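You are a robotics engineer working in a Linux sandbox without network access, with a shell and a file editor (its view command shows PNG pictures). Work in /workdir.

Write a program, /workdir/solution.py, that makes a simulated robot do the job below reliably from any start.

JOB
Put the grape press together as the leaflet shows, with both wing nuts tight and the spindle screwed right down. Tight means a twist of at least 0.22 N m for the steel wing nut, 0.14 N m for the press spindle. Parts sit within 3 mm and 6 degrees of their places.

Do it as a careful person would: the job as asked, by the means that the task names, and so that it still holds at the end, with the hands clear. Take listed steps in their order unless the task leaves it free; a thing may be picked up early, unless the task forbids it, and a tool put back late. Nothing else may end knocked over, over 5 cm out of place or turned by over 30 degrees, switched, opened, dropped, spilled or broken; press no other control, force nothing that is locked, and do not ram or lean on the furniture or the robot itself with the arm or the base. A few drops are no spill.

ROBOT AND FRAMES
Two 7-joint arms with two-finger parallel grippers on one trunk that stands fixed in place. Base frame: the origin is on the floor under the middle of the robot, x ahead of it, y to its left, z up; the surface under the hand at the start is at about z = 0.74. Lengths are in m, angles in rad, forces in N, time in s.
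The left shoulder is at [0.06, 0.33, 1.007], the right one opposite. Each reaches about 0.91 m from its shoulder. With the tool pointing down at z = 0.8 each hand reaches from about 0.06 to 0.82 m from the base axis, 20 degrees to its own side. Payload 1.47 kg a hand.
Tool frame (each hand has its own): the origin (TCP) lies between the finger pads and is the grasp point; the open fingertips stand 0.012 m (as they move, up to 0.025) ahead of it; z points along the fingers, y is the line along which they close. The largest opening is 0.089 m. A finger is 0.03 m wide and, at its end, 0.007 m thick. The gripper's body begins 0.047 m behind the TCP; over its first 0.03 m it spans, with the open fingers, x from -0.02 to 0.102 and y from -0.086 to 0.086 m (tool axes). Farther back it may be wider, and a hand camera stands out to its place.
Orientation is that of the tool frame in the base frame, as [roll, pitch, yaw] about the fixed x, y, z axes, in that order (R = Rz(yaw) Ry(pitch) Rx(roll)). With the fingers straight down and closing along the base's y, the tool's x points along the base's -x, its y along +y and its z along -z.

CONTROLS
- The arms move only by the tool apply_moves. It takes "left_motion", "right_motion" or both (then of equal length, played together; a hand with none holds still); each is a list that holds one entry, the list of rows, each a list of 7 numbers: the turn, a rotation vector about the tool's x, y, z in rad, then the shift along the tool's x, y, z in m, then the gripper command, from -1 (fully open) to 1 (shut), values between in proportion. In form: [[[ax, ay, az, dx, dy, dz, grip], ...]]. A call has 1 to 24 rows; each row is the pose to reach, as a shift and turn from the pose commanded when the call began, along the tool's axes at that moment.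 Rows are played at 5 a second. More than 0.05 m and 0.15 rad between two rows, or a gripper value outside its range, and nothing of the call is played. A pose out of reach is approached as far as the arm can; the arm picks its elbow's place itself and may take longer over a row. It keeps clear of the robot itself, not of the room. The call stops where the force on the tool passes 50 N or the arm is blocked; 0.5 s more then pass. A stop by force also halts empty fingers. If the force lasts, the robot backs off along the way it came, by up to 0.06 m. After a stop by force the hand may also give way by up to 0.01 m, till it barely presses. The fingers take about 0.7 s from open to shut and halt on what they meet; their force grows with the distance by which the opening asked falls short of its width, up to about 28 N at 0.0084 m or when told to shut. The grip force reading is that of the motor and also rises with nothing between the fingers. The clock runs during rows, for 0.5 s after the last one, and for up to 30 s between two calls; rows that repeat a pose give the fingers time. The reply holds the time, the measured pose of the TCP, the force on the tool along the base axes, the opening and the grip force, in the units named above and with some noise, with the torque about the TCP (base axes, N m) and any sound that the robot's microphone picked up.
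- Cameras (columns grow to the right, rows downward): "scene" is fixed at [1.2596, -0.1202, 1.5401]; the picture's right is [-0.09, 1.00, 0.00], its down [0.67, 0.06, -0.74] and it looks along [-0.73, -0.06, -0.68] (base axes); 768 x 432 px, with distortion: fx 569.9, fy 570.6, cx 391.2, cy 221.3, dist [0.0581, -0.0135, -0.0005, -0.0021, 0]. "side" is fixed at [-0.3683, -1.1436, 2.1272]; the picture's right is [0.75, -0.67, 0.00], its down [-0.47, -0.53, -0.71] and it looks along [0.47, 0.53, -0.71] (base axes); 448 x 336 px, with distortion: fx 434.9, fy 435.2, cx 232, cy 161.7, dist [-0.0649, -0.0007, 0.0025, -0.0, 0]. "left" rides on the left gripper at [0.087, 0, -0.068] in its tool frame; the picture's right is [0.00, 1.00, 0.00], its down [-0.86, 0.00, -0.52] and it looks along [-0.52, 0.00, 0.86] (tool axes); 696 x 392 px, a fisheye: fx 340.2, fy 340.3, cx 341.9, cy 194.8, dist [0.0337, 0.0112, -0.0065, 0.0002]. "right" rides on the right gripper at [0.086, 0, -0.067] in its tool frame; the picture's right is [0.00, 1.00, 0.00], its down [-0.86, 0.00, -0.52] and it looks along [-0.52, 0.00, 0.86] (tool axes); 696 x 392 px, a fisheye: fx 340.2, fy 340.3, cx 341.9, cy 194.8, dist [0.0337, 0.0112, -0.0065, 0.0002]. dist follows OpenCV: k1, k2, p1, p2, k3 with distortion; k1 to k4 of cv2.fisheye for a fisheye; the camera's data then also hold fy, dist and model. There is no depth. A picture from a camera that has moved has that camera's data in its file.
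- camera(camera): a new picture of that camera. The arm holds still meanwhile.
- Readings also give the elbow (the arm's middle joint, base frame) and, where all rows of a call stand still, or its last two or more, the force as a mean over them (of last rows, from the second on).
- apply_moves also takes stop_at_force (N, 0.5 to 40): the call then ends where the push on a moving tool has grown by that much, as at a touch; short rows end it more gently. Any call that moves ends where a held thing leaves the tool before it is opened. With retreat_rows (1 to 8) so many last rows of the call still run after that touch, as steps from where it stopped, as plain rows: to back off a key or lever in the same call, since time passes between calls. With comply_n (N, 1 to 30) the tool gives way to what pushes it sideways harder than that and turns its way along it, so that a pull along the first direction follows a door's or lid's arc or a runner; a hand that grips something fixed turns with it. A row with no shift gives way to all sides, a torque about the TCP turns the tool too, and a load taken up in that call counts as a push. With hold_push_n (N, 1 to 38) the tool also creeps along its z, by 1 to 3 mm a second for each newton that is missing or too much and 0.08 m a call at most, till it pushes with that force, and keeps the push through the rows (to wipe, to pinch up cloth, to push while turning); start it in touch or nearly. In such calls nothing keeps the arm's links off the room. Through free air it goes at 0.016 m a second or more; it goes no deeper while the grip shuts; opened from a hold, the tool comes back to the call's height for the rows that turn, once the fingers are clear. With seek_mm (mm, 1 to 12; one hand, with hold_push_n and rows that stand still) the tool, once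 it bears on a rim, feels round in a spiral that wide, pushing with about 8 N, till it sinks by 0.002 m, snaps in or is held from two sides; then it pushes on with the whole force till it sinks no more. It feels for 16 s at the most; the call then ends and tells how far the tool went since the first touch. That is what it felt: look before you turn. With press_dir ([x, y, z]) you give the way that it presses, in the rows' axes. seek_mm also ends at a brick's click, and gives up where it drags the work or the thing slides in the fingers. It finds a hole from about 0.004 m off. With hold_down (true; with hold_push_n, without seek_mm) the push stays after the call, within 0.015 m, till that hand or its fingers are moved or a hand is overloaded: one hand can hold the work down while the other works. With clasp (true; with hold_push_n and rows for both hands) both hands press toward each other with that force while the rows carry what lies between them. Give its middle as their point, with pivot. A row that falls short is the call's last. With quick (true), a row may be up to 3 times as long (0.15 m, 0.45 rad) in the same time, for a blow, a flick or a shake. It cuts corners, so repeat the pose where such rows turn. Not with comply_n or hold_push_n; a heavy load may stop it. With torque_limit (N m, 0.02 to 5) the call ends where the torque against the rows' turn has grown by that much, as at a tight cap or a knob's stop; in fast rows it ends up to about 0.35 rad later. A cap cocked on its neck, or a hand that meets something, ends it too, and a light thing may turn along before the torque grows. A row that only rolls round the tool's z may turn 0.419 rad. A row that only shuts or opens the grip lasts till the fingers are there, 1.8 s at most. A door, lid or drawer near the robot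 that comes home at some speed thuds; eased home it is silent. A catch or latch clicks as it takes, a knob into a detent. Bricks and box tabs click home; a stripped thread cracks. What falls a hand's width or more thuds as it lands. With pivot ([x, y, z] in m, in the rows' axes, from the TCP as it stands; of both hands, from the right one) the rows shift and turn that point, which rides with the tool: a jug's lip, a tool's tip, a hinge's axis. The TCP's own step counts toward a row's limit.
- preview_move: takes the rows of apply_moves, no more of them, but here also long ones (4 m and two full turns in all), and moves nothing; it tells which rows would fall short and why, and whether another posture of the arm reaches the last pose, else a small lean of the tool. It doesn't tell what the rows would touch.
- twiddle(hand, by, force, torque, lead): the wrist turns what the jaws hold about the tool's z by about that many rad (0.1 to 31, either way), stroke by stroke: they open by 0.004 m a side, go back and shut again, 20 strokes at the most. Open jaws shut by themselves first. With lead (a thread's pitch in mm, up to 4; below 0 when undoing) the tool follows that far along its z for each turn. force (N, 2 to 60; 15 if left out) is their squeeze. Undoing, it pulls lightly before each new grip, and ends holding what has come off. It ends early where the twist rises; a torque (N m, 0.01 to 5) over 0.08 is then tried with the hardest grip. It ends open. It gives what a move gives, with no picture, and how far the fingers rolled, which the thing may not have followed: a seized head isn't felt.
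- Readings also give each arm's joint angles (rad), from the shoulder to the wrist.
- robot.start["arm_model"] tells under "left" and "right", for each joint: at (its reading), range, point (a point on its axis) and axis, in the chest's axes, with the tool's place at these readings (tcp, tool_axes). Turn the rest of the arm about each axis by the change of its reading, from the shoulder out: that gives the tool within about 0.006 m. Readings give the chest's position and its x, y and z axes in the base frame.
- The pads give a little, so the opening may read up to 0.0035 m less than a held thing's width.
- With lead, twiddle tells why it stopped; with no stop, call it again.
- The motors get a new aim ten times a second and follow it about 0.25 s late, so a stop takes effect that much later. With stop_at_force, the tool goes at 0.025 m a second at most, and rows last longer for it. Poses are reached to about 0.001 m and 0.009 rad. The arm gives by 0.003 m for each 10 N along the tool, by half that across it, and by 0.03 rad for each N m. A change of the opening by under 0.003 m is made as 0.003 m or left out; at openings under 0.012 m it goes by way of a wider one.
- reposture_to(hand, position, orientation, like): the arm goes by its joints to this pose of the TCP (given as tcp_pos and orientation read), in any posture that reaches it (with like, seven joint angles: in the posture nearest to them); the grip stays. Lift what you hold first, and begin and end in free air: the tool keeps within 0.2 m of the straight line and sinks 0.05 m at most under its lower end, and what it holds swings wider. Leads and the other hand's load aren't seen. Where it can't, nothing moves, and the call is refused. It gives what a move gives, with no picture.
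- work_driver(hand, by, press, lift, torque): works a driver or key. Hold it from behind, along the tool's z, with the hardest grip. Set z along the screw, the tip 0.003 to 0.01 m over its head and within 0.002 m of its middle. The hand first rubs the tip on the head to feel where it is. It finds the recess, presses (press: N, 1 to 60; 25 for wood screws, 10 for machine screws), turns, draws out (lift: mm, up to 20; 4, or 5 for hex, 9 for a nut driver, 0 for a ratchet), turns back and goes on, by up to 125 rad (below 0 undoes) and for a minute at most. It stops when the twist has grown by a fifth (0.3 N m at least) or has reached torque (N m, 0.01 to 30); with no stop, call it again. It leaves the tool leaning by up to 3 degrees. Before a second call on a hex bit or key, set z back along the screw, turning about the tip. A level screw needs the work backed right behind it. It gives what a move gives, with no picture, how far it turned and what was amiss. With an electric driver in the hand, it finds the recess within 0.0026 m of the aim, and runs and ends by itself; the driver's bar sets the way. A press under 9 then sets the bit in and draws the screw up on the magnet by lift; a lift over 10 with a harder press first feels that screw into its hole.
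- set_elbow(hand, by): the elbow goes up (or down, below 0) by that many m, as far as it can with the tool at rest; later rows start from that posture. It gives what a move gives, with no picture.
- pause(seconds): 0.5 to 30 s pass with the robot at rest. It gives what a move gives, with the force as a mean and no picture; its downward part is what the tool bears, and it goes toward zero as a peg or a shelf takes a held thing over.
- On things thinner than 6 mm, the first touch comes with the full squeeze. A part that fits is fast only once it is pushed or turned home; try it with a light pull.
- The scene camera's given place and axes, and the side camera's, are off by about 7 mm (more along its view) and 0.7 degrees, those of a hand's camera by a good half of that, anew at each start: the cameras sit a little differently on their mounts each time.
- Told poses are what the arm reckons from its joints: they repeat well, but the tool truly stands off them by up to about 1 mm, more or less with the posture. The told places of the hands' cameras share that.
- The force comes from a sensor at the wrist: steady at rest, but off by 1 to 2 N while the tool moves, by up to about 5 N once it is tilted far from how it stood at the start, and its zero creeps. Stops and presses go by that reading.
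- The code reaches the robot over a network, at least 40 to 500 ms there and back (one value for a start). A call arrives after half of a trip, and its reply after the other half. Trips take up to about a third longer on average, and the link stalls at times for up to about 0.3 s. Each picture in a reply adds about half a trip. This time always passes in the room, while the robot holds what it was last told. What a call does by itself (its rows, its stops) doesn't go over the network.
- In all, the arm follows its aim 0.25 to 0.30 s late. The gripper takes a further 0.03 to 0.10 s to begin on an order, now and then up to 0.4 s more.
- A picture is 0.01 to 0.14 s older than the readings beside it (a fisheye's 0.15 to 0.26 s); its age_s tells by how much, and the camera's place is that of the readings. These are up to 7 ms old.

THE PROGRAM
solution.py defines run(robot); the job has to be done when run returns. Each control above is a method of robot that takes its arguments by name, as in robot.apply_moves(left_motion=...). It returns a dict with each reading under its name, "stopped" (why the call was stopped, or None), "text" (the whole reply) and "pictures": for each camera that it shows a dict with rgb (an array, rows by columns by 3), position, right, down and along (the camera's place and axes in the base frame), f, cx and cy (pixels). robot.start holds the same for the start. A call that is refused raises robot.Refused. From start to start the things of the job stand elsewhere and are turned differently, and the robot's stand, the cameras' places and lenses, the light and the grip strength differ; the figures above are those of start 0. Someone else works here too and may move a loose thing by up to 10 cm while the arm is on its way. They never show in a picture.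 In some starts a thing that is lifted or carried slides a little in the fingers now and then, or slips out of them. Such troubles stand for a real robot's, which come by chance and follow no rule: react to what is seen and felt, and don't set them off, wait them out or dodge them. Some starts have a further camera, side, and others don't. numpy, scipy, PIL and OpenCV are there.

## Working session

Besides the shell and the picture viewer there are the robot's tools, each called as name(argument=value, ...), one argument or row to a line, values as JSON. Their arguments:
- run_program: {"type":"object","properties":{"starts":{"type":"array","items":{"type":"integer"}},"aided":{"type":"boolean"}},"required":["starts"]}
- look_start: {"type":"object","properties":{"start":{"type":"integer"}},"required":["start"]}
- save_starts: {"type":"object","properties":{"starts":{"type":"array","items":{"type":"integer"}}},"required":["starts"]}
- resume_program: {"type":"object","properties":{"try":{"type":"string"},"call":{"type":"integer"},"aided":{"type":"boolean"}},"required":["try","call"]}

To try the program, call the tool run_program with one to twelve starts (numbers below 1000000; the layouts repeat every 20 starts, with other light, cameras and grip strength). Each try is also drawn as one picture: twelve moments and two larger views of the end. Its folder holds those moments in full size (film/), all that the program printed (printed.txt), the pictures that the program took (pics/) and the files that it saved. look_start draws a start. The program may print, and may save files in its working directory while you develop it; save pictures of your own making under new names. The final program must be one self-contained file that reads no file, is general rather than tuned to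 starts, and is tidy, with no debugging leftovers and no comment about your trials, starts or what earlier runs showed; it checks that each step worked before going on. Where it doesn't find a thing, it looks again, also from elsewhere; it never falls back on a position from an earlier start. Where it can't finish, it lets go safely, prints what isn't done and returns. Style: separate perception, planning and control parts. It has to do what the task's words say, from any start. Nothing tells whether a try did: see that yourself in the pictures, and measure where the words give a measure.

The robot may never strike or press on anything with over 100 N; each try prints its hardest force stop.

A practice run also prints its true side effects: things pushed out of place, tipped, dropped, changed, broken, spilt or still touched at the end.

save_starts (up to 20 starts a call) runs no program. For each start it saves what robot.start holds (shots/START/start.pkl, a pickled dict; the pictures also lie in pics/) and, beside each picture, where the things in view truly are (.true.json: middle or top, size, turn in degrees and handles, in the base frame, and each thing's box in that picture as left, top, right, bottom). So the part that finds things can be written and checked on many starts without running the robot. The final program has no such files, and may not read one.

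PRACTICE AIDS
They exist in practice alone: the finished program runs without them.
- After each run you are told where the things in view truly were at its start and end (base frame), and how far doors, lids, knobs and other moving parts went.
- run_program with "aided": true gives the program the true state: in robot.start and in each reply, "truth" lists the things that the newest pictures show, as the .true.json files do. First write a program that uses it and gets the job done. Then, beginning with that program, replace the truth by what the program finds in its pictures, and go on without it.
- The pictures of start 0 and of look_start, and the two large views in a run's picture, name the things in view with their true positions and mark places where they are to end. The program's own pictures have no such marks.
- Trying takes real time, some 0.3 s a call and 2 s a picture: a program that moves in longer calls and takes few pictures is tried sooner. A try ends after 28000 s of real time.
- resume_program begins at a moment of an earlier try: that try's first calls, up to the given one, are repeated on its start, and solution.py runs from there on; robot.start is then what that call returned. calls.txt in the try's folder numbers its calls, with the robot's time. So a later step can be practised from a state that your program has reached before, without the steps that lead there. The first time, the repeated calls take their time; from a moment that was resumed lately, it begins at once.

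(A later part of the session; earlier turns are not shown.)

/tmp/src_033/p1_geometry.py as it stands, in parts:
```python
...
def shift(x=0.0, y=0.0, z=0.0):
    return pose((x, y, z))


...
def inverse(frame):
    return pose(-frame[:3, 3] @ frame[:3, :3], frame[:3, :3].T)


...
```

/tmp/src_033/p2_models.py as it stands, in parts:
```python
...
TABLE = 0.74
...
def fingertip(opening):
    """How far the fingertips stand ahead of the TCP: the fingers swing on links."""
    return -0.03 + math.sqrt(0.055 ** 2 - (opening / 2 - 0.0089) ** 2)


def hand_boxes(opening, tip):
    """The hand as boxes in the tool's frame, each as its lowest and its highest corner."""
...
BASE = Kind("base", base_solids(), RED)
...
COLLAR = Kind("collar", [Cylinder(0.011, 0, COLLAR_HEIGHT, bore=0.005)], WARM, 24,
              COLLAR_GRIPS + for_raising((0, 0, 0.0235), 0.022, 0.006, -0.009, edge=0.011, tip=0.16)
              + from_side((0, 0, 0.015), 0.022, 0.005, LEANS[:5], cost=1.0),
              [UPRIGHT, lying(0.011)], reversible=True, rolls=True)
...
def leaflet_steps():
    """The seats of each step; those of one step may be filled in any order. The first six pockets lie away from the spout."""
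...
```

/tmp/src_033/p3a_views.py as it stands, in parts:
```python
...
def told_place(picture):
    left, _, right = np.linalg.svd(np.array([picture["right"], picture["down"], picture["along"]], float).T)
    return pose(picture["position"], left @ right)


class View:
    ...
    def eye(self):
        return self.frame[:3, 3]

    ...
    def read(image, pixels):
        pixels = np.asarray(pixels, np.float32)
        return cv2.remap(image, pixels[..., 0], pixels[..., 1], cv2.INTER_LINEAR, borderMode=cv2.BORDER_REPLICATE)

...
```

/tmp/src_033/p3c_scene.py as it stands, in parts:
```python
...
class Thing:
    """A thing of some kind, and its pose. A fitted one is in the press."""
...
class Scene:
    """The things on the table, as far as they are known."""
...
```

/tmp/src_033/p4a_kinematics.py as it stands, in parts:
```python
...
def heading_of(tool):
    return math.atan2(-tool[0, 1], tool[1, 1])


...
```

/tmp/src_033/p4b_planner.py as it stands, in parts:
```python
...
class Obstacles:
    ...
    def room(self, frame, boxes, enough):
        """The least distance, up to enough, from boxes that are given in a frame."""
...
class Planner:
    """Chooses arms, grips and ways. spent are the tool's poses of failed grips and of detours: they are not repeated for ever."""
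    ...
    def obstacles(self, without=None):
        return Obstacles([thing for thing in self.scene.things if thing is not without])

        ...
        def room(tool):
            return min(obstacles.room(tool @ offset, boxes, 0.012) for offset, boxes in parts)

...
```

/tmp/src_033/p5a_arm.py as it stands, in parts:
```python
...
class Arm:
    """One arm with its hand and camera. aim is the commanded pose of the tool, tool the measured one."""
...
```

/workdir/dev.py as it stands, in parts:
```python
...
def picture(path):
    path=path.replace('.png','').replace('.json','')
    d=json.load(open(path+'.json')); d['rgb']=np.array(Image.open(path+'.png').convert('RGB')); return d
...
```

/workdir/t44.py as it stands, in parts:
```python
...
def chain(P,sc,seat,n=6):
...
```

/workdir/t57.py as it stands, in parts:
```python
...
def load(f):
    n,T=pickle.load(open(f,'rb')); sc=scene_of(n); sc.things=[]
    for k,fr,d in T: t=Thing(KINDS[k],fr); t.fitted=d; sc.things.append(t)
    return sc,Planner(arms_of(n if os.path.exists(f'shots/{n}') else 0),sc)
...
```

View /tmp/a.png

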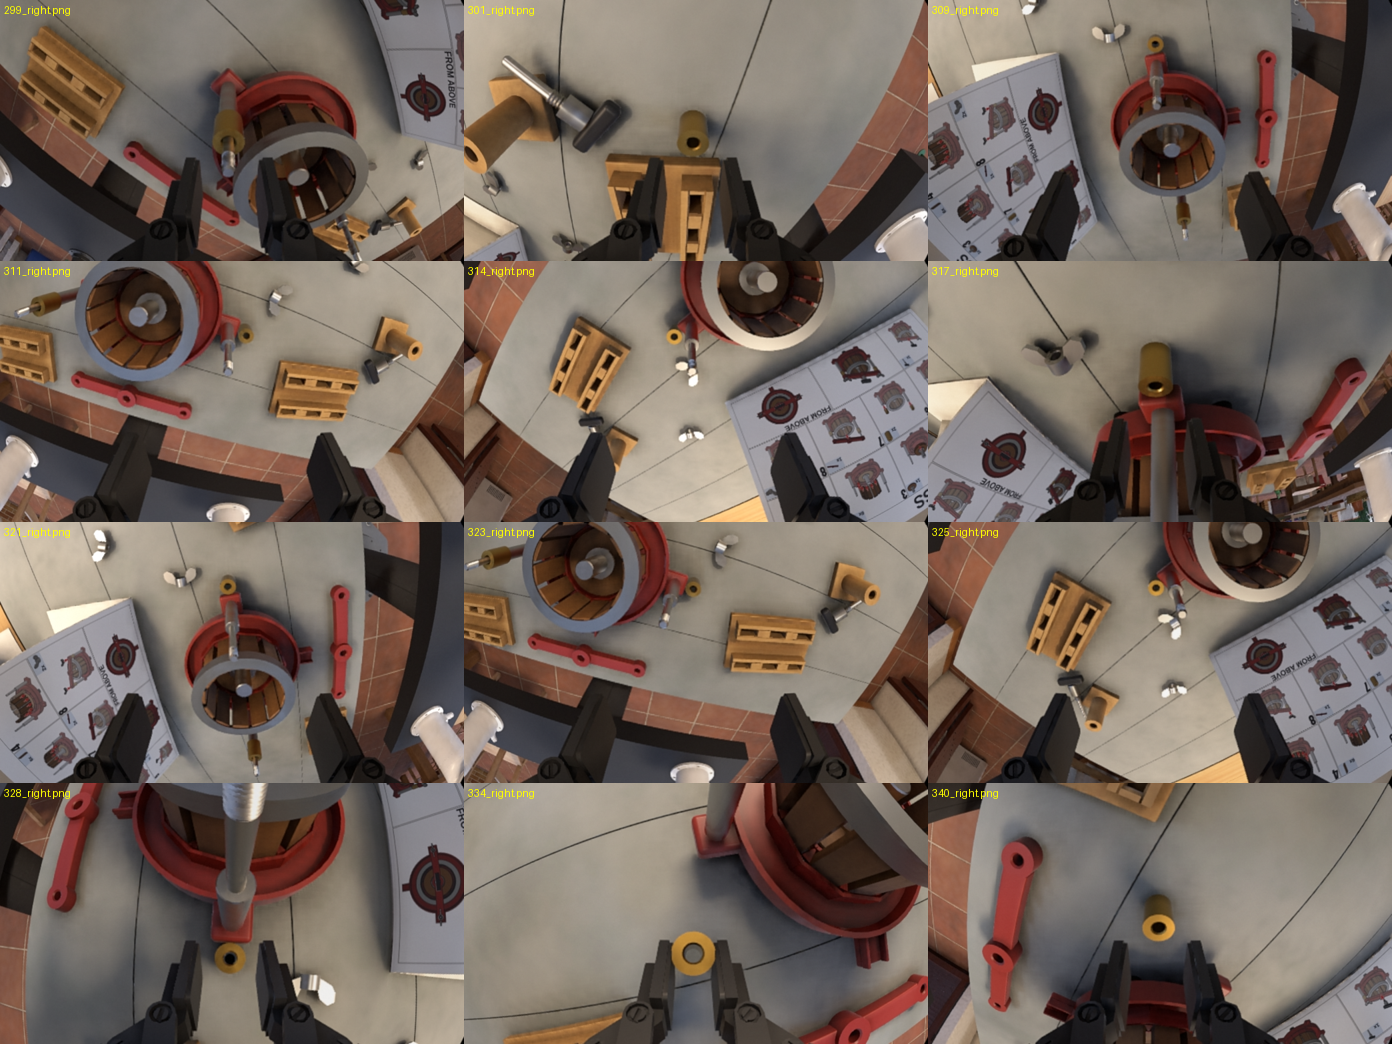

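```bash
cd /workdir; sed -n 1,225p src/p4b_planner.py
```

```text
# ======================================================================================================================
# Planning: grips, places to put things down, and ways that keep clear
# ======================================================================================================================

HOVER = 0.05                # how far the hand stands over a grip before it goes down
REGRIP_COST = 4.0


def lowest(frame, boxes):
    """The height over the table of the lowest corner of boxes that are given in a frame."""
    return float(carry(frame, boxes[:, CORNERS, np.arange(3)])[..., 2].min()) - TABLE


def arched(heights):
    """The lowest profile over the heights that has no dip."""
    heights = np.array(heights)
    for start, end in itertools.combinations(range(len(heights)), 2):
        heights[start:end] = np.maximum(heights[start:end], np.linspace(heights[start], heights[end], end - start, endpoint=False))
    return heights


class Obstacles:
    """The surfaces of things, as points."""

    def __init__(self, things):
        points = np.concatenate([carry(thing.frame, thing.kind.skin) for thing in things] + [np.zeros((1, 3))])
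        self.points = points[np.argsort(points[:, 2])]

    def above(self, height):
        return self.points[np.searchsorted(self.points[:, 2], height):]

    def room(self, frame, boxes, enough):
        """The least distance, up to enough, from boxes that are given in a frame."""
        points = carry(inverse(frame), self.above(TABLE + lowest(frame, boxes) - enough))
        points = points[np.all((points > boxes[:, 0].min(0) - enough) & (points < boxes[:, 1].max(0) + enough), 1)]
        for low, high in boxes:
            outside = np.maximum(low - points, points - high)
            outside = outside[outside.max(1) < enough]
            if len(outside):
                enough = min(enough, float(np.min(np.linalg.norm(np.maximum(outside, 0), axis=1) + np.minimum(outside.max(1), 0))))
        return enough

    def clear_of(self, kind, frame):
        return self.room(frame, kind.bounds[None], 0.013) > 0.012

    def lift(self, frame, boxes, margin):
        """How far boxes that are given in a frame have to be raised to pass over everything with a margin."""
        floor = lowest(frame, boxes)
        lift, points = max(margin - floor, 0.0), self.above(TABLE + floor - margin)
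        corners = carry(frame, boxes[:, CORNERS, np.arange(3)]).reshape(-1, 3)[:, :2]
        points = points[np.all((points[:, :2] > corners.min(0) - 1.5 * margin) & (points[:, :2] < corners.max(0) + 1.5 * margin), 1)]
        points, up = carry(inverse(frame), points), np.where(np.abs(frame[2, :3]) < 1e-6, 1e-6, frame[2, :3])
        for low, high in boxes if len(points) else ():
            first, second = (points - low + margin) / up, (points - high - margin) / up
            leave = np.maximum(first, second).min(1)
            lift = leave[leave > np.minimum(first, second).max(1)].max(initial=lift)
        return float(lift)

    def forearm_room(self, joint_points):
        balls = np.linspace(joint_points[5], joint_points[3], 5)
        points = self.above(balls[:, 2].min() - 0.1)
        return float(np.linalg.norm(points[:, None] - balls, axis=2).min(initial=1.0)) - 0.065


class Move:
    """An arm takes a thing by a grip and puts it at goal. turn tells which of the thing's like sides the grip is on."""

    def __init__(self, thing, arm, grip, turn, goal, final, cost):
        self.thing, self.arm, self.grip, self.turn, self.goal, self.final, self.cost = thing, arm, grip, turn, goal, final, cost


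class Drag:
    """An arm sets its shut fingers on a thing, with the tool at start, and draws it along by some way."""

    def __init__(self, thing, arm, start, way, cost):
        self.thing, self.arm, self.start, self.way, self.cost = thing, arm, start, way, cost


class Planner:
    """Chooses arms, grips and ways. spent are the tool's poses of failed grips and of detours: they are not repeated for ever."""

    def __init__(self, arms, scene):
        self.arms, self.scene = arms, scene
        self.spent = []

    def slack(self, point):
        """For each arm, how easily it reaches a point from above."""
        return [arm.kinematics.slack(facing(point, 0)) for arm in self.arms]

    def hardest(self, seats):
        """The seat that is farthest out: it is filled while there is most room around it."""
        return min(seats, key=lambda seat: max(self.slack((self.scene.base.frame @ seat.place)[:3, 3])))

    def tipping(self, tool, pivot):
        """The arm that best reaches a pose, and the least outward tilt about a pivot that it needs for that."""
        arm = self.arms[int(np.argmax(self.slack(tool[:3, 3])))]
        across = np.cross(turned(Z * arm.kinematics.bearing(pivot)) @ X, Z)
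        tilts = [pose(pivot, turned(across * angle)) @ pose(-pivot) for angle in np.arange(0, 0.121, 0.01)]
        return arm, next((tilt for tilt in tilts if arm.kinematics.slack(shift(z=0.03) @ tilt @ tool) > 0.008), tilts[-1])

    def goal(self, seat):
        """The pose in which a thing is let go over its seat."""
        frame = self.scene.base.frame @ shift(z=seat.drop) @ seat.place
        return self.tipping(frame @ seat.thread.grip.tool, frame[:3, 3])[1] @ frame if seat.thread else frame

    def winding(self, frame, grip):
        """The arm and the tool's pose for screwing on a thing, with the wrist wound back; None where it is out of reach."""
        tool = frame @ grip.tool
        arm, tilt = self.tipping(tool, carry(tool, Z * fingertip(grip.width)))
        joints = arm.kinematics.solve(tilt @ tool)
        if joints is None:
            return arm, None
        beyond = arm.kinematics.roll(joints) + 0.65
        return arm, tilt @ tool @ turn(Z, wrap(beyond, math.pi) - beyond)

    def obstacles(self, without=None):
        return Obstacles([thing for thing in self.scene.things if thing is not without])

    @staticmethod
    def posture_cost(kinematics, tool, obstacles):
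        """How awkward the pose is for the arm: infinite where it is out of reach."""
        joints = kinematics.solve(tool)
        if joints is None or abs(joints[6]) > 2.55 or abs(joints[4]) > 2.0 or joints[5] < 0.2 or joints[3] > 2.85:
            return math.inf
        if obstacles.forearm_room(kinematics.forward(joints)[1]) < 0.01:
            return math.inf
        return 0.08 * joints[6] ** 2 + 2 * max(abs(joints[6]) - 2.0, 0) + 0.3 * joints[4] ** 2 + 2 * max(0.5 - joints[5], 0)

    def cost(self, arm, tool, grip, obstacles):
        """What it costs to have the hand at a grip: infinite where it cannot come down there."""
        boxes = grip.boxes
        if tool[2, 2] > -0.5 or lowest(tool, boxes) < 0.0005 or lowest(tool, boxes[8:]) < 0.008:
            return math.inf
        slack = min(arm.kinematics.slack(shift(z=rise) @ tool) for rise in (0, 0.03))
        if slack < 0.004:
            return math.inf
        fingers = obstacles.room(tool, boxes[[0, 1, 4, 5]], 0.008)
        if fingers < 0.0005:
            return math.inf
        hand = obstacles.room(tool, boxes[[2, 3, 6, 7, *range(8, len(boxes))]], 0.02)
        if hand < 0.002 or obstacles.lift(tool, boxes, 0.0002) > 0.001:
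            return math.inf
        repeats = sum(np.abs(tool - other)[:3, 3].max() < 0.008 and np.abs(tool - other).max() < 0.2 for other in self.spent)
        if repeats > 1:
            return math.inf
        return (self.posture_cost(arm.kinematics, tool, obstacles) + 2 * max(1 - slack / 0.03, 0) ** 2 + 2 * repeats
                + 2 * (1 - fingers / 0.008) ** 2 + 2 * (1 - hand / 0.02) ** 2)

    def options(self, kind, frame, obstacles, holds, setting_down=False):
        """For each (arm, grip) that can be at a thing in this pose: the least cost, and the thing's turn for it."""
        found, sides = {}, kind.sides(frame)
        for arm, grip in holds:
            cant = grip.cant if setting_down and frame[2, 2] > 0.9 else np.eye(4)
            cost, index = min((self.cost(arm, frame @ like @ cant @ grip.tool, grip, obstacles), index) for index, like in enumerate(sides))
            if cost < math.inf:
                found[arm, grip] = cost, sides[index]
        return found

    def uncovered(self, things):
        """Those of the things that can be lifted straight up."""
        return [thing for thing in things
                if not any(self.scene.clashes(thing.kind, shift(z=rise) @ thing.frame, thing) for rise in (0.012, 0.024, 0.036))]

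    def takes(self, thing):
        """The options for taking up a thing, without those at which the hand would land on the thing itself."""
        options = self.options(thing.kind, thing.frame, self.obstacles(thing), itertools.product(self.arms, thing.kind.grips))
        itself = Obstacles([thing])
        return {(arm, grip): (cost, like) for (arm, grip), (cost, like) in options.items()
                if itself.room(thing.frame @ like @ grip.tool, grip.boxes, 0.002) > -0.002}

    def free_spots(self, kind, obstacles, count=8):
        """Places on the table with room around them, apart from one another."""
        grid = np.array([point[:2] for point in level_grid(WORKPLACE, 0.02, TABLE)[0] if self.scene.on_ground(point, 0.015)])
        room = cKDTree(obstacles.points[:, :2]).query(grid)[0] - min(kind.radius, 0.06)
        far = np.min([np.linalg.norm(grid - arm.kinematics.shoulder[:2], axis=1) for arm in self.arms], 0)
        merit = np.where(room > 0.015, np.minimum(room, 0.07) - 0.15 * np.abs(far - 0.5), -np.inf)
        spots = []
        while len(spots) < count and merit.max() > -np.inf:
            spots.append(grid[merit.argmax()])
            merit[np.linalg.norm(grid - spots[-1], axis=1) < 0.09] = -np.inf
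        return spots

    def rests(self, kind, obstacles):
        """Poses in which a thing may be put down between two grips."""
        frames = []
        for (x, y), rest in itertools.product(self.free_spots(kind, obstacles), kind.rests):
            span = 2 * math.pi / (len(kind.turns) if rest[2, 2] > 0.9 else 1)
            middle = carry(rest, kind.middle)
            frames += [shift(x, y, TABLE) @ turn(Z, yaw) @ shift(-middle[0], -middle[1]) @ rest
                       for yaw in np.arange(0, span - 1e-6, math.pi / 4)]
        return [frame for frame in frames if obstacles.clear_of(kind, frame)]

    def arrivals(self, things, seat):
        """The options for bringing one of the things into the seat."""
        obstacles = self.obstacles(things[0] if len(things) == 1 else None)
        return self.options(seat.kind, self.goal(seat), obstacles, itertools.product(self.arms, seat.grips))

    def next_move(self, things, seat):
        """The first move on the best way for one of the things to the seat, by way of the table where it has to be; or None."""
        kind, goal = seat.kind, self.goal(seat)
        holds = list(itertools.product(self.arms, kind.grips))
        obstacles = self.obstacles(things[0] if len(things) == 1 else None)
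        onward = {hold: (cost, goal @ like, True) for hold, (cost, like) in self.arrivals(things, seat).items()}
        takes = [(thing, self.takes(thing)) for thing in self.uncovered(things)]

        def best():
            moves = [Move(thing, *hold, like, *onward[hold][1:], cost + hold[1].cost + onward[hold][0])
                     for thing, options in takes for hold, (cost, like) in options.items() if hold in onward]
            return min(moves, key=lambda move: move.cost, default=None)

        if onward and (best() is None or best().cost > 2 * REGRIP_COST):
            stations, newest = self.rests(kind, obstacles), list(onward)
            for last in (False, True):
                wanted = [hold for hold in holds if not last or any(hold in options for _, options in takes)]
                newest = self.lead_back(kind, stations, obstacles, onward, newest, wanted)
        return best()

    def parking_spot(self, arm, kind, grip):
        """A pose on the table in which an arm can put down what it holds by this grip, or None."""
        obstacles = self.obstacles()
        spots = [(cost, frame @ like) for frame in self.rests(kind, obstacles)
                 for cost, like in self.options(kind, frame, obstacles, [(arm, grip)], True).values()]
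        return min(spots, key=lambda spot: spot[0], default=(0, None))[1]
```

```bash
cd /workdir; sed -n 225,390p src/p4b_planner.py; sed -n 280,320p runs/035_start206/calls.txt
```

```text
        return min(spots, key=lambda spot: spot[0], default=(0, None))[1]

    def removal(self, things):
        """A move that takes the first of the things that has a usual grip free, and puts it on the table; or None."""
        for thing in self.uncovered(things):
            for (arm, grip), (cost, like) in sorted(self.takes(thing).items(), key=lambda entry: entry[0][1].cost + entry[1][0]):
                goal = self.parking_spot(arm, thing.kind, grip)
                if goal is not None:
                    return Move(thing, arm, grip, like, goal, False, cost)
        return None

    def lead_back(self, kind, stations, obstacles, onward, holds, wanted):
        """Adds to onward the wanted holds that can put the thing down where one of the given holds can take it up."""
        ways = []
        for frame in stations:
            costs = [cost + hold[1].cost + onward[hold][0] for hold, (cost, _) in self.options(kind, frame, obstacles, holds).items()]
            if costs:
                ways.append((REGRIP_COST + min(costs), frame))
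        added = set()
        for rest, frame in sorted(ways, key=lambda way: way[0]):
            hopeful = [hold for hold in wanted if rest + 0.5 < onward.get(hold, (math.inf,))[0]]
            for hold, (cost, like) in self.options(kind, frame, obstacles, hopeful, True).items():
                if cost + rest < onward.get(hold, (math.inf,))[0]:
                    onward[hold] = cost + rest, frame @ like, False
                    added.add(hold)
        return [hold for hold in wanted if hold in added]

    @staticmethod
    def pinches(thing):
        """Grips on whatever part of a thing is uppermost, however it lies. Their cost is that of their slant and their lever."""
        kind, down = thing.kind, -thing.frame[2, :3]
        points = np.concatenate([solid.skin(0.002 + 0.015 * kind.radius) for solid in kind.solids])
        anchors = few(points[np.argsort(points @ down)[:len(points) // 2]], 40)
        anchors = anchors[np.unique(np.round(anchors / (0.008 + 0.2 * kind.radius)), axis=0, return_index=True)[1]]
        for heading, lean, tilt in itertools.product(np.arange(16) * math.pi / 8, (0, -0.4, 0.4, -0.8, 0.8), (0, -0.3, 0.3, -0.6, 0.6)):
            axes = thing.frame[:3, :3].T @ facing((0, 0, 0), heading, lean)[:3, :3] @ turned(X * tilt)
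            everything = points @ axes
            for anchor in anchors @ axes if abs(lean) + abs(tilt) < 1.2 else ():
                wider = everything[np.all(np.abs(everything - anchor)[:, :2] < (0.018, 0.09), 1)]
                near = wider[np.abs(wider[:, 0] - anchor[0]) < 0.015]
                for tip in near[:, 2].min() + np.array([0.004, 0.007, 0.012]):
                    held, deeper = near[near[:, 2] < tip], wider[wider[:, 2] < tip + 0.003]
                    low, high = held[:, 1].min(), held[:, 1].max()
                    faces = held[held[:, 1] < low + 0.001][:, ::2], held[held[:, 1] > high - 0.001][:, ::2]
                    skew = cKDTree(faces[0]).query(faces[1])[0].min()
                    if 0.003 < high - low < 0.075 and skew < 0.3 * (high - low) + 0.001 and np.ptp(deeper[:, 1]) < high - low + 0.002:
                        point = np.array([anchor[0], (low + high) / 2, tip])
                        lever = np.abs(kind.middle @ axes - point)[0] + np.abs(faces[0][:, 0].mean() - point[0])
                        grip = Grip(axes @ point, axes[:, 1], axes[:, 2], high - low, 0.0,
                                    cost=abs(lean) + 2 * abs(tilt) + 40 * lever + 100 * skew + 0.006 / (tip - near[:, 2].min()))
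                        grip.least = 0.5 * grip.width
                        yield grip

    def put_down(self, arm, kind, grip, level, spots, obstacles):
        """The best pose, at the first of the spots that has one, for putting down a thing that is tipped by level; or None."""
        for spot in spots:
            goals = [shift(*spot) @ resting(kind, turned(Z * yaw) @ level) for yaw in np.arange(8) * math.pi / 4]
            costs = [self.cost(arm, goal @ grip.tool, grip, obstacles) if obstacles.clear_of(kind, goal) else math.inf for goal in goals]
            if min(costs) < REGRIP_COST:
                return goals[int(np.argmin(costs))]
        return None

    def pluck(self, things, takers):
        """The best move that picks one of the things up as it lies, and puts it down in the open as nearly at rest as can be; or None.

        takers are the arms that are to go on from there.
        """
        moves = []
        for thing in self.uncovered(things):
            kind, others, itself = thing.kind, self.obstacles(thing), Obstacles([thing])
            spots, ups, hopeful = self.free_spots(kind, others), kind.ups(), []
            spots.sort(key=lambda spot: max(arm.kinematics.slack(facing((*spot, TABLE + 0.1), 0)) for arm in takers) < 0.05)
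            for grip in self.pinches(thing):
                up = ups[np.argmin(ups @ grip.tool[:3, 2])]
                slant = math.acos(np.clip(-up @ grip.tool[:3, 2], -1, 1))
                hopeful.append((grip.cost + 8 * max(slant - 0.8, 0), grip, up, slant))
            for hope, grip, up, slant in sorted(hopeful, key=lambda entry: entry[0]):
                if any(move.cost < hope + 1.5 for move in moves) or len(moves) > 12:
                    break
                costs = [self.cost(arm, thing.frame @ grip.tool, grip, others) for arm in self.arms]
                cost, arm = min(costs), self.arms[int(np.argmin(costs))]
                if cost == math.inf or itself.room(thing.frame @ grip.tool, grip.boxes, 0.002) < 0:
                    continue
                for lack in np.arange(0, slant + 0.15, 0.15):
                    level = Rotation.align_vectors([Z], [turned(unit(np.cross(grip.tool[:3, 2], up)) * lack) @ up])[0].as_matrix()
                    goal = self.put_down(arm, kind, grip, level, spots, others)
                    if goal is not None:
                        moves.append(Move(thing, arm, grip, np.eye(4), goal, False, grip.cost + cost + 8 * lack))
                        break
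        return min(moves, key=lambda move: move.cost, default=None)

    def ways_out(self, thing, others):
        """The level ways along which a thing can slide, each with the room that it has at the end; the roomiest first."""
        kind, ways = thing.kind, []
        touching = max(self.scene.overlap(kind, thing.frame, thing)[0], 0) + 0.001
        for heading, length in itertools.product(np.arange(16) * math.pi / 8, (0.025, 0.05)):
            way = turned(Z * heading) @ X * length
            frames = between(thing.frame, pose(way) @ thing.frame, 0.007)
            if (self.scene.on_ground(thing.middle + way, 0)
                    and all(self.scene.overlap(kind, frame, thing)[0] < touching for frame in frames)):
                ways.append((others.room(frames[-1], kind.bounds[None], 0.05) + 0.1 * length, way))
        return ranked(ways)

    def drag(self, things):
        """The best way to draw one of the things away from its neighbours, or None."""
        drags = []
        for thing in things:
            others, itself = self.obstacles(thing), Obstacles([thing])
            ways, tops = self.ways_out(thing, others)[:6], itself.above(itself.points[-1, 2] - 0.0015)
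            spots = few(tops[np.argsort(np.linalg.norm(tops - thing.middle, axis=1))], 8) if ways else ()
            for arm, spot, heading, lean in itertools.product(self.arms, spots, np.arange(12) * math.pi / 6, (0, -0.4, 0.4, -0.8, 0.8)):
                start = facing(spot, heading, lean) @ shift(-0.012 * np.sign(lean), 0, -fingertip(0))
                start = shift(z=itself.lift(start, FINGERTIPS.boxes, 0.0002)) @ start
                cost = self.cost(arm, start, FINGERTIPS, others) + 2 * abs(lean) + 30 * apart(pose(spot), pose(thing.middle))
                for room, way in ways if cost < math.inf else ():
                    if all(self.cost(arm, pose(way * share) @ start, FINGERTIPS, others) < math.inf for share in (0.5, 1)):
                        drags.append(Drag(thing, arm, start, way, cost - 100 * room))
                        break
        return min(drags, key=lambda drag: drag.cost, default=None)

    @staticmethod
    def hand_parts(arm, load):
        """The boxes of the hand, as it is and as it will be, and of its load; each set with its frame in the tool's."""
        openings = {arm.opening, max(arm.opening, arm.asked_opening)}
        parts = [(np.eye(4), hand_boxes(opening, fingertip(min(opening, 0.03)))) for opening in openings]
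        return parts + ([(load.frame, load.kind.bounds[None])] if load else [])

    def viewpoint(self, arm, target, distance, heading, floor, load=None):
        """A pose from which the camera has the target just clear of the fingers, with the hand floor over the table at least."""
        kinematics, obstacles, ahead = arm.kinematics, self.obstacles(), turned(Z * heading) @ X
        upright = facing(ahead * (0.087 - 0.34 * distance) + Z * (0.94 * distance - 0.068), heading)
        across = np.cross(turned(Z * kinematics.bearing(target)) @ X, Z)
        for tilt in np.arange(0, 0.61, 0.05):
            tool = pose(target, turned(across * tilt)) @ upright
            if kinematics.slack(tool) > 0.012:
                break
        for _ in range(4):
            tool = kinematics.drawn_in(tool)
            tool = shift(z=max(max(floor - lowest(tool @ offset, boxes), obstacles.lift(tool @ offset, boxes, 0.03))
                               for offset, boxes in self.hand_parts(arm, load))) @ tool
        return kinematics.drawn_in(tool)

    def way(self, arm, goal, load=None):
        """Poses that take the hand and its load over whatever stands between it and goal."""
        obstacles, kinematics, parts = self.obstacles(), arm.kinematics, self.hand_parts(arm, load)

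        def room(tool):
            return min(obstacles.room(tool @ offset, boxes, 0.012) for offset, boxes in parts)

        track, best = kinematics.swing(arm.aim, goal), None
        wanted = min(room(arm.aim), room(goal)) - 0.002
        for margin, bend in itertools.product((0.022, 0.012, 0.006), (0, 0.7, -0.7)):
            poses = [kinematics.drawn_in(tool, bend) for tool in track]
            for _ in range(5):
                lifts = [max(obstacles.lift(tool @ offset, boxes, margin) for offset, boxes in parts) for tool in poses]
                if max(lifts) < 0.002:
                    break
                heights = arched([tool[2, 3] + lift for tool, lift in zip(poses, lifts)])
                poses = [kinematics.drawn_in(shift(z=height - tool[2, 3]) @ tool, bend) for tool, height in zip(track, heights)]
            ends = between(arm.aim, poses[0], 0.01) + between(poses[-1], goal, 0.01)
            merit = min(min(map(room, ends)) - wanted, 0.004 - max(lifts), min(map(kinematics.slack, poses)))
            if best is None or merit > best[0]:
                best = merit, [arm.aim, poses[0], *poses[::2], poses[-1], goal]
            if merit >= 0:
                break
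        return [tool for start, end in zip(best[1], best[1][1:]) for tool in between(start, end, 0.047, 0.145)]
280 715.0 s apply_moves
281 718.3 s apply_moves
282 718.5 s camera
283 723.6 s apply_moves
284 723.7 s camera
285 728.9 s apply_moves
286 729.1 s camera
287 752.1 s apply_moves
288 752.2 s camera
289 755.8 s apply_moves
290 757.2 s apply_moves
291 758.1 s apply_moves
292 764.2 s apply_moves
293 765.0 s apply_moves
294 765.2 s camera
295 767.9 s apply_moves
296 769.2 s apply_moves
297 770.3 s apply_moves
298 778.2 s apply_moves
299 779.1 s apply_moves
300 779.2 s camera
301 782.9 s apply_moves
302 784.1 s apply_moves
303 785.1 s apply_moves
304 790.3 s apply_moves
305 790.5 s camera
306 796.4 s apply_moves
307 798.3 s apply_moves
308 799.5 s apply_moves
309 800.8 s apply_moves
310 800.9 s camera
311 803.5 s apply_moves
312 806.1 s reposture_to
313 812.1 s apply_moves
314 812.2 s camera
315 815.9 s apply_moves
316 817.1 s apply_moves
317 818.1 s apply_moves
318 818.6 s apply_moves
319 819.9 s apply_moves
320 821.8 s apply_moves
```

```bash
cd /workdir; cat src/p4a_kinematics.py | sed -n 1,95p; grep -n "def between" -A10 src/p1_geometry.py; grep -n "def facing" -A6 src/p1_geometry.py; cat dry.py | head -50
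```

```text
# ======================================================================================================================
# Planning: what the arms reach
# ======================================================================================================================

def facing(position, heading, lean=0.0):
    """A tool pose with the fingers down and the camera looking along heading; lean swings the fingers that way."""
    return pose(position, turned(Z * heading) @ turned(-Y * lean) @ np.diag([-1.0, 1.0, -1.0]))


def heading_of(tool):
    return math.atan2(-tool[0, 1], tool[1, 1])


class Kinematics:
    """An arm's joints, from the model that the robot gives."""

    def __init__(self, model, chest):
        self.at = np.array(model["at"], float)
        self.range = np.array(model["range"], float)
        self.points = carry(chest, model["point"])
        self.axes = unit(np.array(model["axis"], float) @ chest[:3, :3].T)
        self.tool = chest @ pose(model["tcp"], np.array(model["tool_axes"], float).T)
        self.shoulder = self.points[0]
        self.sense = float(np.sign(self.axes[0, 2]))
        self.length = float(np.sum(np.linalg.norm(np.diff(self.points[[1, 3, 5]], axis=0), axis=1)))
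        wrist = carry(inverse(self.tool), self.points[5])
        self.hand_length, self.wrist_offset = -wrist[2], math.hypot(wrist[0], wrist[1])

    def slack(self, tool):
        """How far the arm is from being stretched out at this pose."""
        shoulder = carry(inverse(tool), self.shoulder)
        return self.length - math.hypot(math.hypot(shoulder[0], shoulder[1]) - self.wrist_offset, shoulder[2] + self.hand_length)

    def forward(self, joints):
        """The tool's pose, and each joint's point and axis."""
        frame, points, axes = np.eye(4), np.zeros((7, 3)), np.zeros((7, 3))
        for index, rotation in enumerate(Rotation.from_rotvec(self.axes * (joints - self.at)[:, None]).as_matrix()):
            point = self.points[index]
            points[index], axes[index] = carry(frame, point), frame[:3, :3] @ self.axes[index]
            frame = frame @ pose(point - rotation @ point, rotation)
        return frame @ self.tool, points, axes

    def solve(self, tool):
        """Joint angles that reach the pose with the elbow up, or None."""
        out = tool[:3, 3] - 0.25 * tool[:3, 2] - self.shoulder
        joints = np.array([self.sense * math.atan2(out[1], out[0]), 0.1, 0, 1.7, 0, 1.4, 0])
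        start = self.forward(joints)[0]
        joints[6] = self.sense * wrap(heading_of(start) - heading_of(tool))
        free = [0, 1, 3, 4, 5, 6]
        for _ in range(25):
            frame, points, axes = self.forward(joints)
            miss = np.r_[tool[:3, 3] - frame[:3, 3], 0.3 * rotation_vector(tool[:3, :3] @ frame[:3, :3].T)]
            if np.linalg.norm(miss) < 3e-4:
                joints[6] = wrap(joints[6])
                return joints
            slopes = np.c_[np.cross(axes, frame[:3, 3] - points), 0.3 * axes][free].T
            step = slopes.T @ np.linalg.solve(slopes @ slopes.T + 1e-4 * np.eye(6), miss)
            joints[free] += step * min(1.0, 0.6 / np.abs(step).max())
        return None

    def roll(self, joints):
        """How far the last joint is turned about the tool's z."""
        return self.sense * joints[6]

    def cramped(self, joints):
        return min(np.min(joints - self.range[:, 0]), np.min(self.range[:, 1] - joints)) < 0.2

    def drawn_in(self, tool, bend=0.0):
        """The pose, drawn toward the shoulder as far as the arm needs."""
        way = turned(Z * bend) @ unit((self.shoulder - tool[:3, 3]) * (1, 1, 0))
        for _ in range(12):
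            lack = 0.008 - self.slack(tool)
            if lack < 0.001:
                break
            tool = pose(way * lack) @ tool
        return tool

    def bearing(self, point):
        return math.atan2(point[1] - self.shoulder[1], point[0] - self.shoulder[0])

    def swing(self, start, goal):
        """Poses from start to goal, in half rows, turning whichever way round the wrist allows."""
        states = []
        for frame in (start, goal):
            tilt = unit(np.cross(-Z, frame[:3, 2])) * math.acos(np.clip(-frame[2, 2], -1, 1))
            bearing = self.bearing(frame[:3, 3] - self.hand_length * frame[:3, 2])
            heading = bearing + math.pi + wrap(heading_of(turned(-tilt) @ frame[:3, :3]) - bearing - math.pi)
            states.append(np.r_[frame[:3, 3], tilt, heading])
        change = states[1] - states[0]
        rows = max(1, math.ceil(max(np.linalg.norm(change[:3]) / 0.04, np.linalg.norm(change[3:]) / 0.135)))
        return [pose(state[:3], turned(state[3:6])) @ facing((0, 0, 0), state[6]) for state in np.linspace(*states, 2 * rows + 1)]
60:def between(start, end, stride=0.04, twist=0.13):
61-    """Poses along the straight way from start (left out) to end."""
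62-    offset, rotation = end[:3, 3] - start[:3, 3], rotation_vector(inverse(start) @ end)
63-    count = max(1, math.ceil(max(np.linalg.norm(offset) / stride, np.linalg.norm(rotation) / twist)))
64-    return [pose(start[:3, 3] + offset * share, start[:3, :3] @ turned(rotation * share))
65-            for share in np.arange(1, count + 1) / count]
66-
67-
68-def few(items, count):
69-    """So many of the items, evenly picked."""
70-    return items[np.linspace(0, len(items) - 1, count).round().astype(int)]
"""dry run of the dev build with mocked perception"""
import sys,os,pickle,numpy as np,time
sys.path.insert(0,'/workdir'); os.makedirs('/tmp/dry%s'%sys.argv[1],exist_ok=True); os.chdir('/tmp/dry%s'%sys.argv[1])
import solution as S, fake
n=int(sys.argv[1]); job=None
class F(fake.Fake):
    strokes=0
    def apply_moves(s,**kw):
        r=super().apply_moves(**kw); h=[h for h in('left','right') if h+'_motion' in kw][0]; rows=np.array(kw[h+'_motion'][0])
        T=S.pose(r[h+'_tcp_pos'],S.Rotation.from_euler('xyz',r[h+'_orientation']).as_matrix()); k=[a for a in job.hands.arms if a.side==h][0].kinematics
        j=k.solve(T)
        if j is None: print('UNREACHABLE',T[:3,3])
        else: r[h+'_joint angles']=s.st[h+'_joint angles']=j.tolist()
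        if rows[-1,6]>.999 and s.want: r[h+'_width']=s.st[h+'_width']=s.want
        if 'torque_limit' in kw:
            s.strokes+=1
            if s.strokes%10==0: r['stopped']='torque'; s.tw=0.1
        elif getattr(s,'tw',0) and rows[-1,6]>.999: s.tw+=.04; r[h+'_ft_torque']=[0,0,s.tw]
        else: s.tw=0
        return r
f=F(n); f.want=0
def survey(self):
    global job; job=self; self.hands.make_ready()
    for k,fr in pickle.load(open(f'/workdir/v/scene{n}.pkl','rb')):
        k=S._KINDS[k]
        self.scene.things+=[S.Thing(S.RACK,fr)]+[S.Thing(S.STAVE,fr@s) for s in S.SLOTS] if k is S.FULL_RACK else [S.Thing(k,fr)]
    self.scene.note_ground()
    for arm in self.hands.arms[::-1]: self.hands.look_around(self.scene.base.frame[:3,3]+S.Z*.05,arm)
S.Job.survey=survey
S.Finder.__init__=lambda s,*a:None
S.Finder.polish=lambda s,k,fr,*a:(.9,fr)
S.Finder.on_axis=lambda s,k,fr,*a:(.9,fr@S.shift(z=.008 if a[2] and not any(x.tight and not x.done for st in job.steps for x in st) else 0))
S.find_closely=lambda s,v,t:(.9,t.frame)
S.find_in_hand=lambda v,k,h:(.9,h)
S.follow_carriers=lambda *a:None
S.find_near=lambda sc,v,t:(.9,t.frame)
S.Scene.refine=lambda s,T,*a:[(t.frame,.9) for t in T]
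p=S.Hands.pinch
def pinch(s,tool,grip,name): f.want=grip.width; p(s,tool,grip,name)
S.Hands.pinch=pinch
q=S.Hands.screw
def screw(s,seat,tool): f.want=seat.thread.grip.width; return q(s,seat,tool)
S.Hands.screw=screw
t=time.time(); S.run(f); print('sim',f.st['time'],'cpu',time.time()-t)
```

```bash
cd /workdir; cat > t70.py <<'E'
exec(open('dev.py').read())
st=pickle.load(open('shots/6/start.pkl','rb'))
class R: start=st
arm=Arm(R,'right')
cam=np.eye(4); cam[:3,:3]=np.array([[0,1,0],[-0.86,0,-0.52],[-0.52,0,0.86]]).T; u,_,v=np.linalg.svd(cam[:3,:3]); cam[:3,:3]=u@v; cam[:3,3]=(0.086,0,-0.067)
def tool(n): return told_place(picture('runs/035_start206/pics/%03d_right'%n))@inverse(cam)
B=shift(.575,-.05,TABLE)
things=[Thing(BASE,B)]
for s in itertools.chain(*leaflet_steps()[:4]): things.append(Thing(s.kind,B@s.place))
things.append(Thing(COLLAR,B@leaflet_steps()[4][0].place))
sc=Scene(things); pl=Planner([arm],sc); ob=pl.obstacles()
for a,b,o0,o1 in ((309,311,.0888,.0888),(311,314,.0888,.0888),(314,317,.0888,.031),(317,321,.031,.0888)):
    arm.aim=tool(a); arm.opening=o0; arm.asked_opening=o1
    way=pl.way(arm,tool(b))
    print(a,b,'rows',len(way),'goal',tool(b)[:3,3],tool(b)[:3,2])
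    for t in way: print('   ',t[:3,3].round(3),'hd %.2f'%heading_of(t),'room %.4f %.4f'%tuple(ob.room(t,hand_boxes(o,fingertip(min(o,.03))),0.05) for o in (o0,o1)))
E
python3 t70.py
```

```text
309 311 rows 20 goal [ 0.57   -0.1567  1.0085] [ 0.0002 -0.0037 -1.    ]
    [ 0.576 -0.151  1.019] hd 1.37 room 0.0500 0.0500
    [ 0.576 -0.151  1.019] hd 1.37 room 0.0500 0.0500
    [ 0.576 -0.151  1.019] hd 1.50 room 0.0500 0.0500
    [ 0.575 -0.151  1.018] hd 1.63 room 0.0500 0.0500
    [ 0.575 -0.152  1.017] hd 1.76 room 0.0500 0.0500
    [ 0.575 -0.152  1.017] hd 1.89 room 0.0500 0.0500
    [ 0.574 -0.153  1.016] hd 2.03 room 0.0500 0.0500
    [ 0.574 -0.153  1.015] hd 2.16 room 0.0500 0.0500
    [ 0.573 -0.153  1.015] hd 2.29 room 0.0500 0.0500
    [ 0.573 -0.154  1.014] hd 2.42 room 0.0500 0.0500
    [ 0.573 -0.154  1.013] hd 2.55 room 0.0500 0.0500
    [ 0.572 -0.154  1.013] hd 2.68 room 0.0500 0.0500
    [ 0.572 -0.155  1.012] hd 2.81 room 0.0500 0.0500
    [ 0.572 -0.155  1.011] hd 2.94 room 0.0500 0.0500
    [ 0.571 -0.156  1.011] hd 3.07 room 0.0500 0.0500
    [ 0.571 -0.156  1.01 ] hd -3.08 room 0.0500 0.0500
    [ 0.57  -0.156  1.009] hd -2.95 room 0.0500 0.0500
    [ 0.57  -0.157  1.008] hd -2.82 room 0.0500 0.0500
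    [ 0.57  -0.157  1.008] hd -2.82 room 0.0500 0.0500
    [ 0.57  -0.157  1.008] hd -2.82 room 0.0500 0.0500
311 314 rows 20 goal [ 0.5789 -0.1586  1.0093] [ 0.005  0.004 -1.   ]
    [ 0.57  -0.157  1.008] hd -2.82 room 0.0500 0.0500
    [ 0.57  -0.157  1.008] hd -2.82 room 0.0500 0.0500
    [ 0.571 -0.157  1.009] hd -2.69 room 0.0500 0.0500
    [ 0.571 -0.157  1.009] hd -2.55 room 0.0500 0.0500
    [ 0.572 -0.157  1.009] hd -2.42 room 0.0500 0.0500
    [ 0.572 -0.157  1.009] hd -2.29 room 0.0500 0.0500
    [ 0.573 -0.157  1.009] hd -2.16 room 0.0500 0.0500
    [ 0.573 -0.157  1.009] hd -2.03 room 0.0500 0.0500
    [ 0.574 -0.158  1.009] hd -1.90 room 0.0500 0.0500
    [ 0.574 -0.158  1.009] hd -1.77 room 0.0500 0.0500
    [ 0.575 -0.158  1.009] hd -1.63 room 0.0500 0.0500
    [ 0.576 -0.158  1.009] hd -1.50 room 0.0500 0.0500
    [ 0.576 -0.158  1.009] hd -1.37 room 0.0500 0.0500
    [ 0.577 -0.158  1.009] hd -1.24 room 0.0500 0.0500
    [ 0.577 -0.158  1.009] hd -1.11 room 0.0500 0.0500
    [ 0.578 -0.158  1.009] hd -0.98 room 0.0500 0.0500
    [ 0.578 -0.159  1.009] hd -0.85 room 0.0500 0.0500
    [ 0.579 -0.159  1.009] hd -0.71 room 0.0500 0.0500
    [ 0.579 -0.159  1.009] hd -0.71 room 0.0500 0.0500
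    [ 0.579 -0.159  1.009] hd -0.71 room 0.0500 0.0500
314 317 rows 36 goal [ 0.5672 -0.1904  0.8261] [ 0.0992  0.3747 -0.9218]
    [ 0.579 -0.159  1.009] hd -0.71 room 0.0500 0.0500
    [ 0.579 -0.159  1.009] hd -0.71 room 0.0500 0.0500
    [ 0.578 -0.16   1.006] hd -0.85 room 0.0500 0.0500
    [ 0.578 -0.161  1.002] hd -0.98 room 0.0500 0.0500
    [ 0.578 -0.162  0.998] hd -1.11 room 0.0500 0.0500
    [ 0.577 -0.163  0.995] hd -1.25 room 0.0500 0.0500
    [ 0.577 -0.164  0.991] hd -1.38 room 0.0500 0.0500
    [ 0.577 -0.165  0.987] hd -1.51 room 0.0500 0.0500
    [ 0.576 -0.166  0.984] hd -1.65 room 0.0500 0.0478
    [ 0.576 -0.167  0.98 ] hd -1.78 room 0.0500 0.0443
    [ 0.576 -0.168  0.976] hd -1.91 room 0.0500 0.0408
    [ 0.575 -0.169  0.973] hd -2.04 room 0.0500 0.0374
    [ 0.575 -0.17   0.969] hd -2.18 room 0.0493 0.0340
    [ 0.574 -0.171  0.966] hd -2.31 room 0.0465 0.0306
    [ 0.574 -0.172  0.962] hd -2.44 room 0.0435 0.0272
    [ 0.574 -0.173  0.958] hd -2.57 room 0.0407 0.0238
    [ 0.573 -0.174  0.955] hd -2.70 room 0.0378 0.0204
    [ 0.573 -0.175  0.951] hd -2.84 room 0.0351 0.0170
    [ 0.573 -0.176  0.947] hd -2.97 room 0.0324 0.0136
    [ 0.572 -0.177  0.944] hd -3.10 room 0.0297 0.0103
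    [ 0.572 -0.178  0.94 ] hd 3.04 room 0.0274 0.0070
    [ 0.572 -0.179  0.936] hd 2.91 room 0.0254 0.0038
    [ 0.571 -0.18   0.933] hd 2.77 room 0.0240 0.0005
    [ 0.571 -0.181  0.929] hd 2.63 room 0.0231 -0.0020
    [ 0.57  -0.181  0.925] hd 2.49 room 0.0224 -0.0033
    [ 0.57  -0.182  0.922] hd 2.35 room 0.0220 -0.0026
    [ 0.57  -0.183  0.917] hd 2.22 room 0.0220 -0.0021
    [ 0.569 -0.184  0.91 ] hd 2.08 room 0.0228 -0.0000
    [ 0.569 -0.185  0.902] hd 1.95 room 0.0249 0.0022
    [ 0.569 -0.186  0.894] hd 1.81 room 0.0277 0.0050
    [ 0.568 -0.187  0.886] hd 1.68 room 0.0325 0.0079
    [ 0.568 -0.188  0.878] hd 1.56 room 0.0318 0.0109
    [ 0.568 -0.189  0.865] hd 1.43 room 0.0298 0.0102
    [ 0.567 -0.19   0.847] hd 1.31 room 0.0270 0.0108
    [ 0.567 -0.19   0.847] hd 1.31 room 0.0270 0.0108
    [ 0.567 -0.19   0.826] hd 1.31 room 0.0180 0.0108
317 321 rows 11 goal [ 0.5708 -0.1787  1.0085] [-0.0023  0.0026 -1.    ]
    [ 0.567 -0.19   0.867] hd 1.31 room 0.0108 0.0321
    [ 0.567 -0.19   0.909] hd 1.31 room 0.0154 0.0411
    [ 0.567 -0.19   0.95 ] hd 1.31 room 0.0255 0.0459
    [ 0.567 -0.19   0.95 ] hd 1.31 room 0.0255 0.0459
    [ 0.568 -0.188  0.961] hd 1.31 room 0.0336 0.0500
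    [ 0.569 -0.186  0.973] hd 1.31 room 0.0427 0.0500
    [ 0.569 -0.183  0.985] hd 1.32 room 0.0500 0.0500
    [ 0.57  -0.181  0.997] hd 1.32 room 0.0500 0.0500
    [ 0.571 -0.179  1.008] hd 1.32 room 0.0500 0.0500
    [ 0.571 -0.179  1.008] hd 1.32 room 0.0500 0.0500
    [ 0.571 -0.179  1.008] hd 1.32 room 0.0500 0.0500
```

```bash
cd /workdir; python3 - <<'E'
p='src/p4b_planner.py'; s=open(p).read()
a='''        """The boxes of the hand, as it is and as it will be, and of its load; each set with its frame in the tool's."""
        openings = {arm.opening, max(arm.opening, arm.asked_opening)}
'''
b='''        """The boxes of the hand, at each opening that it is to pass, and of its load; each set with its frame in the tool's."""
        last = arm.opening if load else arm.asked_opening
        openings = np.unique(np.linspace(arm.opening, last, 2 + int(abs(last - arm.opening) / 0.035)).round(3))
'''
assert a in s; open(p,'w').write(s.replace(a,b))
E
python3 t70.py | sed -n '/^314 317/,/^317 321/p' | tail -22
python3 - <<'E'
from PIL import Image, ImageDraw
import glob,os,json
ps=[p for p in sorted(glob.glob('runs/034_start203/pics/*.png')) if 420<=int(os.path.basename(p)[:3])<=530]
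print([(os.path.basename(p),json.load(open(p[:-3]+'json'))['position']) for p in ps])
ps=ps[:24]
W,H=348,196
s=Image.new('RGB',(W*4,H*6))
for i,p in enumerate(ps):
    im=Image.open(p).convert('RGB').resize((W,H)); ImageDraw.Draw(im).text((4,4),os.path.basename(p),fill='yellow'); s.paste(im,(i%4*W,i//4*H))
s.save('/tmp/a.png')
E
sed -n 398,425p runs/034_start203/calls.txt | tr '\n' ';'
```

```text
    [ 0.573 -0.175  0.98 ] hd -2.84 room 0.0500 0.0454
    [ 0.573 -0.176  0.978] hd -2.97 room 0.0500 0.0439
    [ 0.572 -0.177  0.976] hd -3.10 room 0.0500 0.0424
    [ 0.572 -0.178  0.974] hd 3.04 room 0.0500 0.0409
    [ 0.572 -0.179  0.972] hd 2.91 room 0.0500 0.0395
    [ 0.571 -0.18   0.97 ] hd 2.77 room 0.0500 0.0379
    [ 0.571 -0.181  0.968] hd 2.63 room 0.0496 0.0364
    [ 0.57  -0.181  0.966] hd 2.49 room 0.0484 0.0349
    [ 0.57  -0.182  0.965] hd 2.35 room 0.0473 0.0334
    [ 0.57  -0.183  0.963] hd 2.22 room 0.0465 0.0320
    [ 0.569 -0.184  0.961] hd 2.08 room 0.0459 0.0307
    [ 0.569 -0.185  0.959] hd 1.95 room 0.0454 0.0296
    [ 0.569 -0.186  0.957] hd 1.81 room 0.0453 0.0285
    [ 0.568 -0.187  0.955] hd 1.68 room 0.0455 0.0276
    [ 0.568 -0.188  0.953] hd 1.56 room 0.0461 0.0270
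    [ 0.568 -0.189  0.952] hd 1.43 room 0.0471 0.0266
    [ 0.567 -0.19   0.95 ] hd 1.31 room 0.0459 0.0255
    [ 0.567 -0.19   0.95 ] hd 1.31 room 0.0459 0.0255
    [ 0.567 -0.19   0.909] hd 1.31 room 0.0411 0.0154
    [ 0.567 -0.19   0.867] hd 1.31 room 0.0321 0.0108
    [ 0.567 -0.19   0.826] hd 1.31 room 0.0180 0.0108
317 321 rows 11 goal [ 0.5708 -0.1787  1.0085] [-0.0023  0.0026 -1.    ]
[('434_right.png', [0.6011, -0.136, 1.0575]), ('436_right.png', [0.5651, -0.532, 0.9851]), ('438_right.png', [0.7012, -0.4948, 0.9856]), ('440_right.png', [0.5992, -0.3965, 0.9848]), ('442_right.png', [0.5839, -0.3864, 0.8633]), ('448_right.png', [0.4648, -0.3104, 0.8411]), ('459_right.png', [0.3341, -0.3825, 0.9854]), ('461_right.png', [0.4507, -0.3058, 0.9855]), ('464_right.png', [0.3253, -0.2422, 0.986]), ('469_left.png', [0.3719, -0.3803, 0.8975]), ('478_right.png', [0.3342, -0.3797, 0.9852]), ('480_right.png', [0.4503, -0.3005, 0.9857]), ('483_right.png', [0.323, -0.241, 0.9859]), ('488_left.png', [0.4347, -0.3074, 0.8817]), ('493_left.png', [0.6539, 0.2296, 0.8185]), ('502_right.png', [0.5494, 0.2303, 0.9254]), ('511_left.png', [0.498, 0.1687, 0.9846]), ('513_left.png', [0.6312, 0.2137, 0.9859]), ('515_left.png', [0.5253, 0.3064, 0.9851]), ('517_left.png', [0.6143, 0.2144, 0.8809]), ('523_left.png', [0.5512, 0.3337, 0.818])]
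398 924.7 s apply_moves;399 926.5 s apply_moves;400 927.5 s apply_moves;401 933.2 s apply_moves;402 933.4 s camera;403 936.1 s apply_moves;404 937.5 s apply_moves;405 938.6 s apply_moves;406 944.9 s apply_moves;407 947.1 s reposture_to;408 953.6 s apply_moves;409 956.2 s apply_moves;410 958.9 s apply_moves;411 962.4 s reposture_to;412 967.7 s apply_moves;413 967.9 s camera;414 973.9 s apply_moves;415 974.0 s camera;416 979.2 s apply_moves;417 979.4 s camera;418 990.7 s apply_moves;419 993.2 s reposture_to;420 999.0 s apply_moves;421 1000.9 s apply_moves;422 1001.1 s camera;423 1004.8 s apply_moves;424 1006.1 s apply_moves;425 1007.5 s apply_moves;
```

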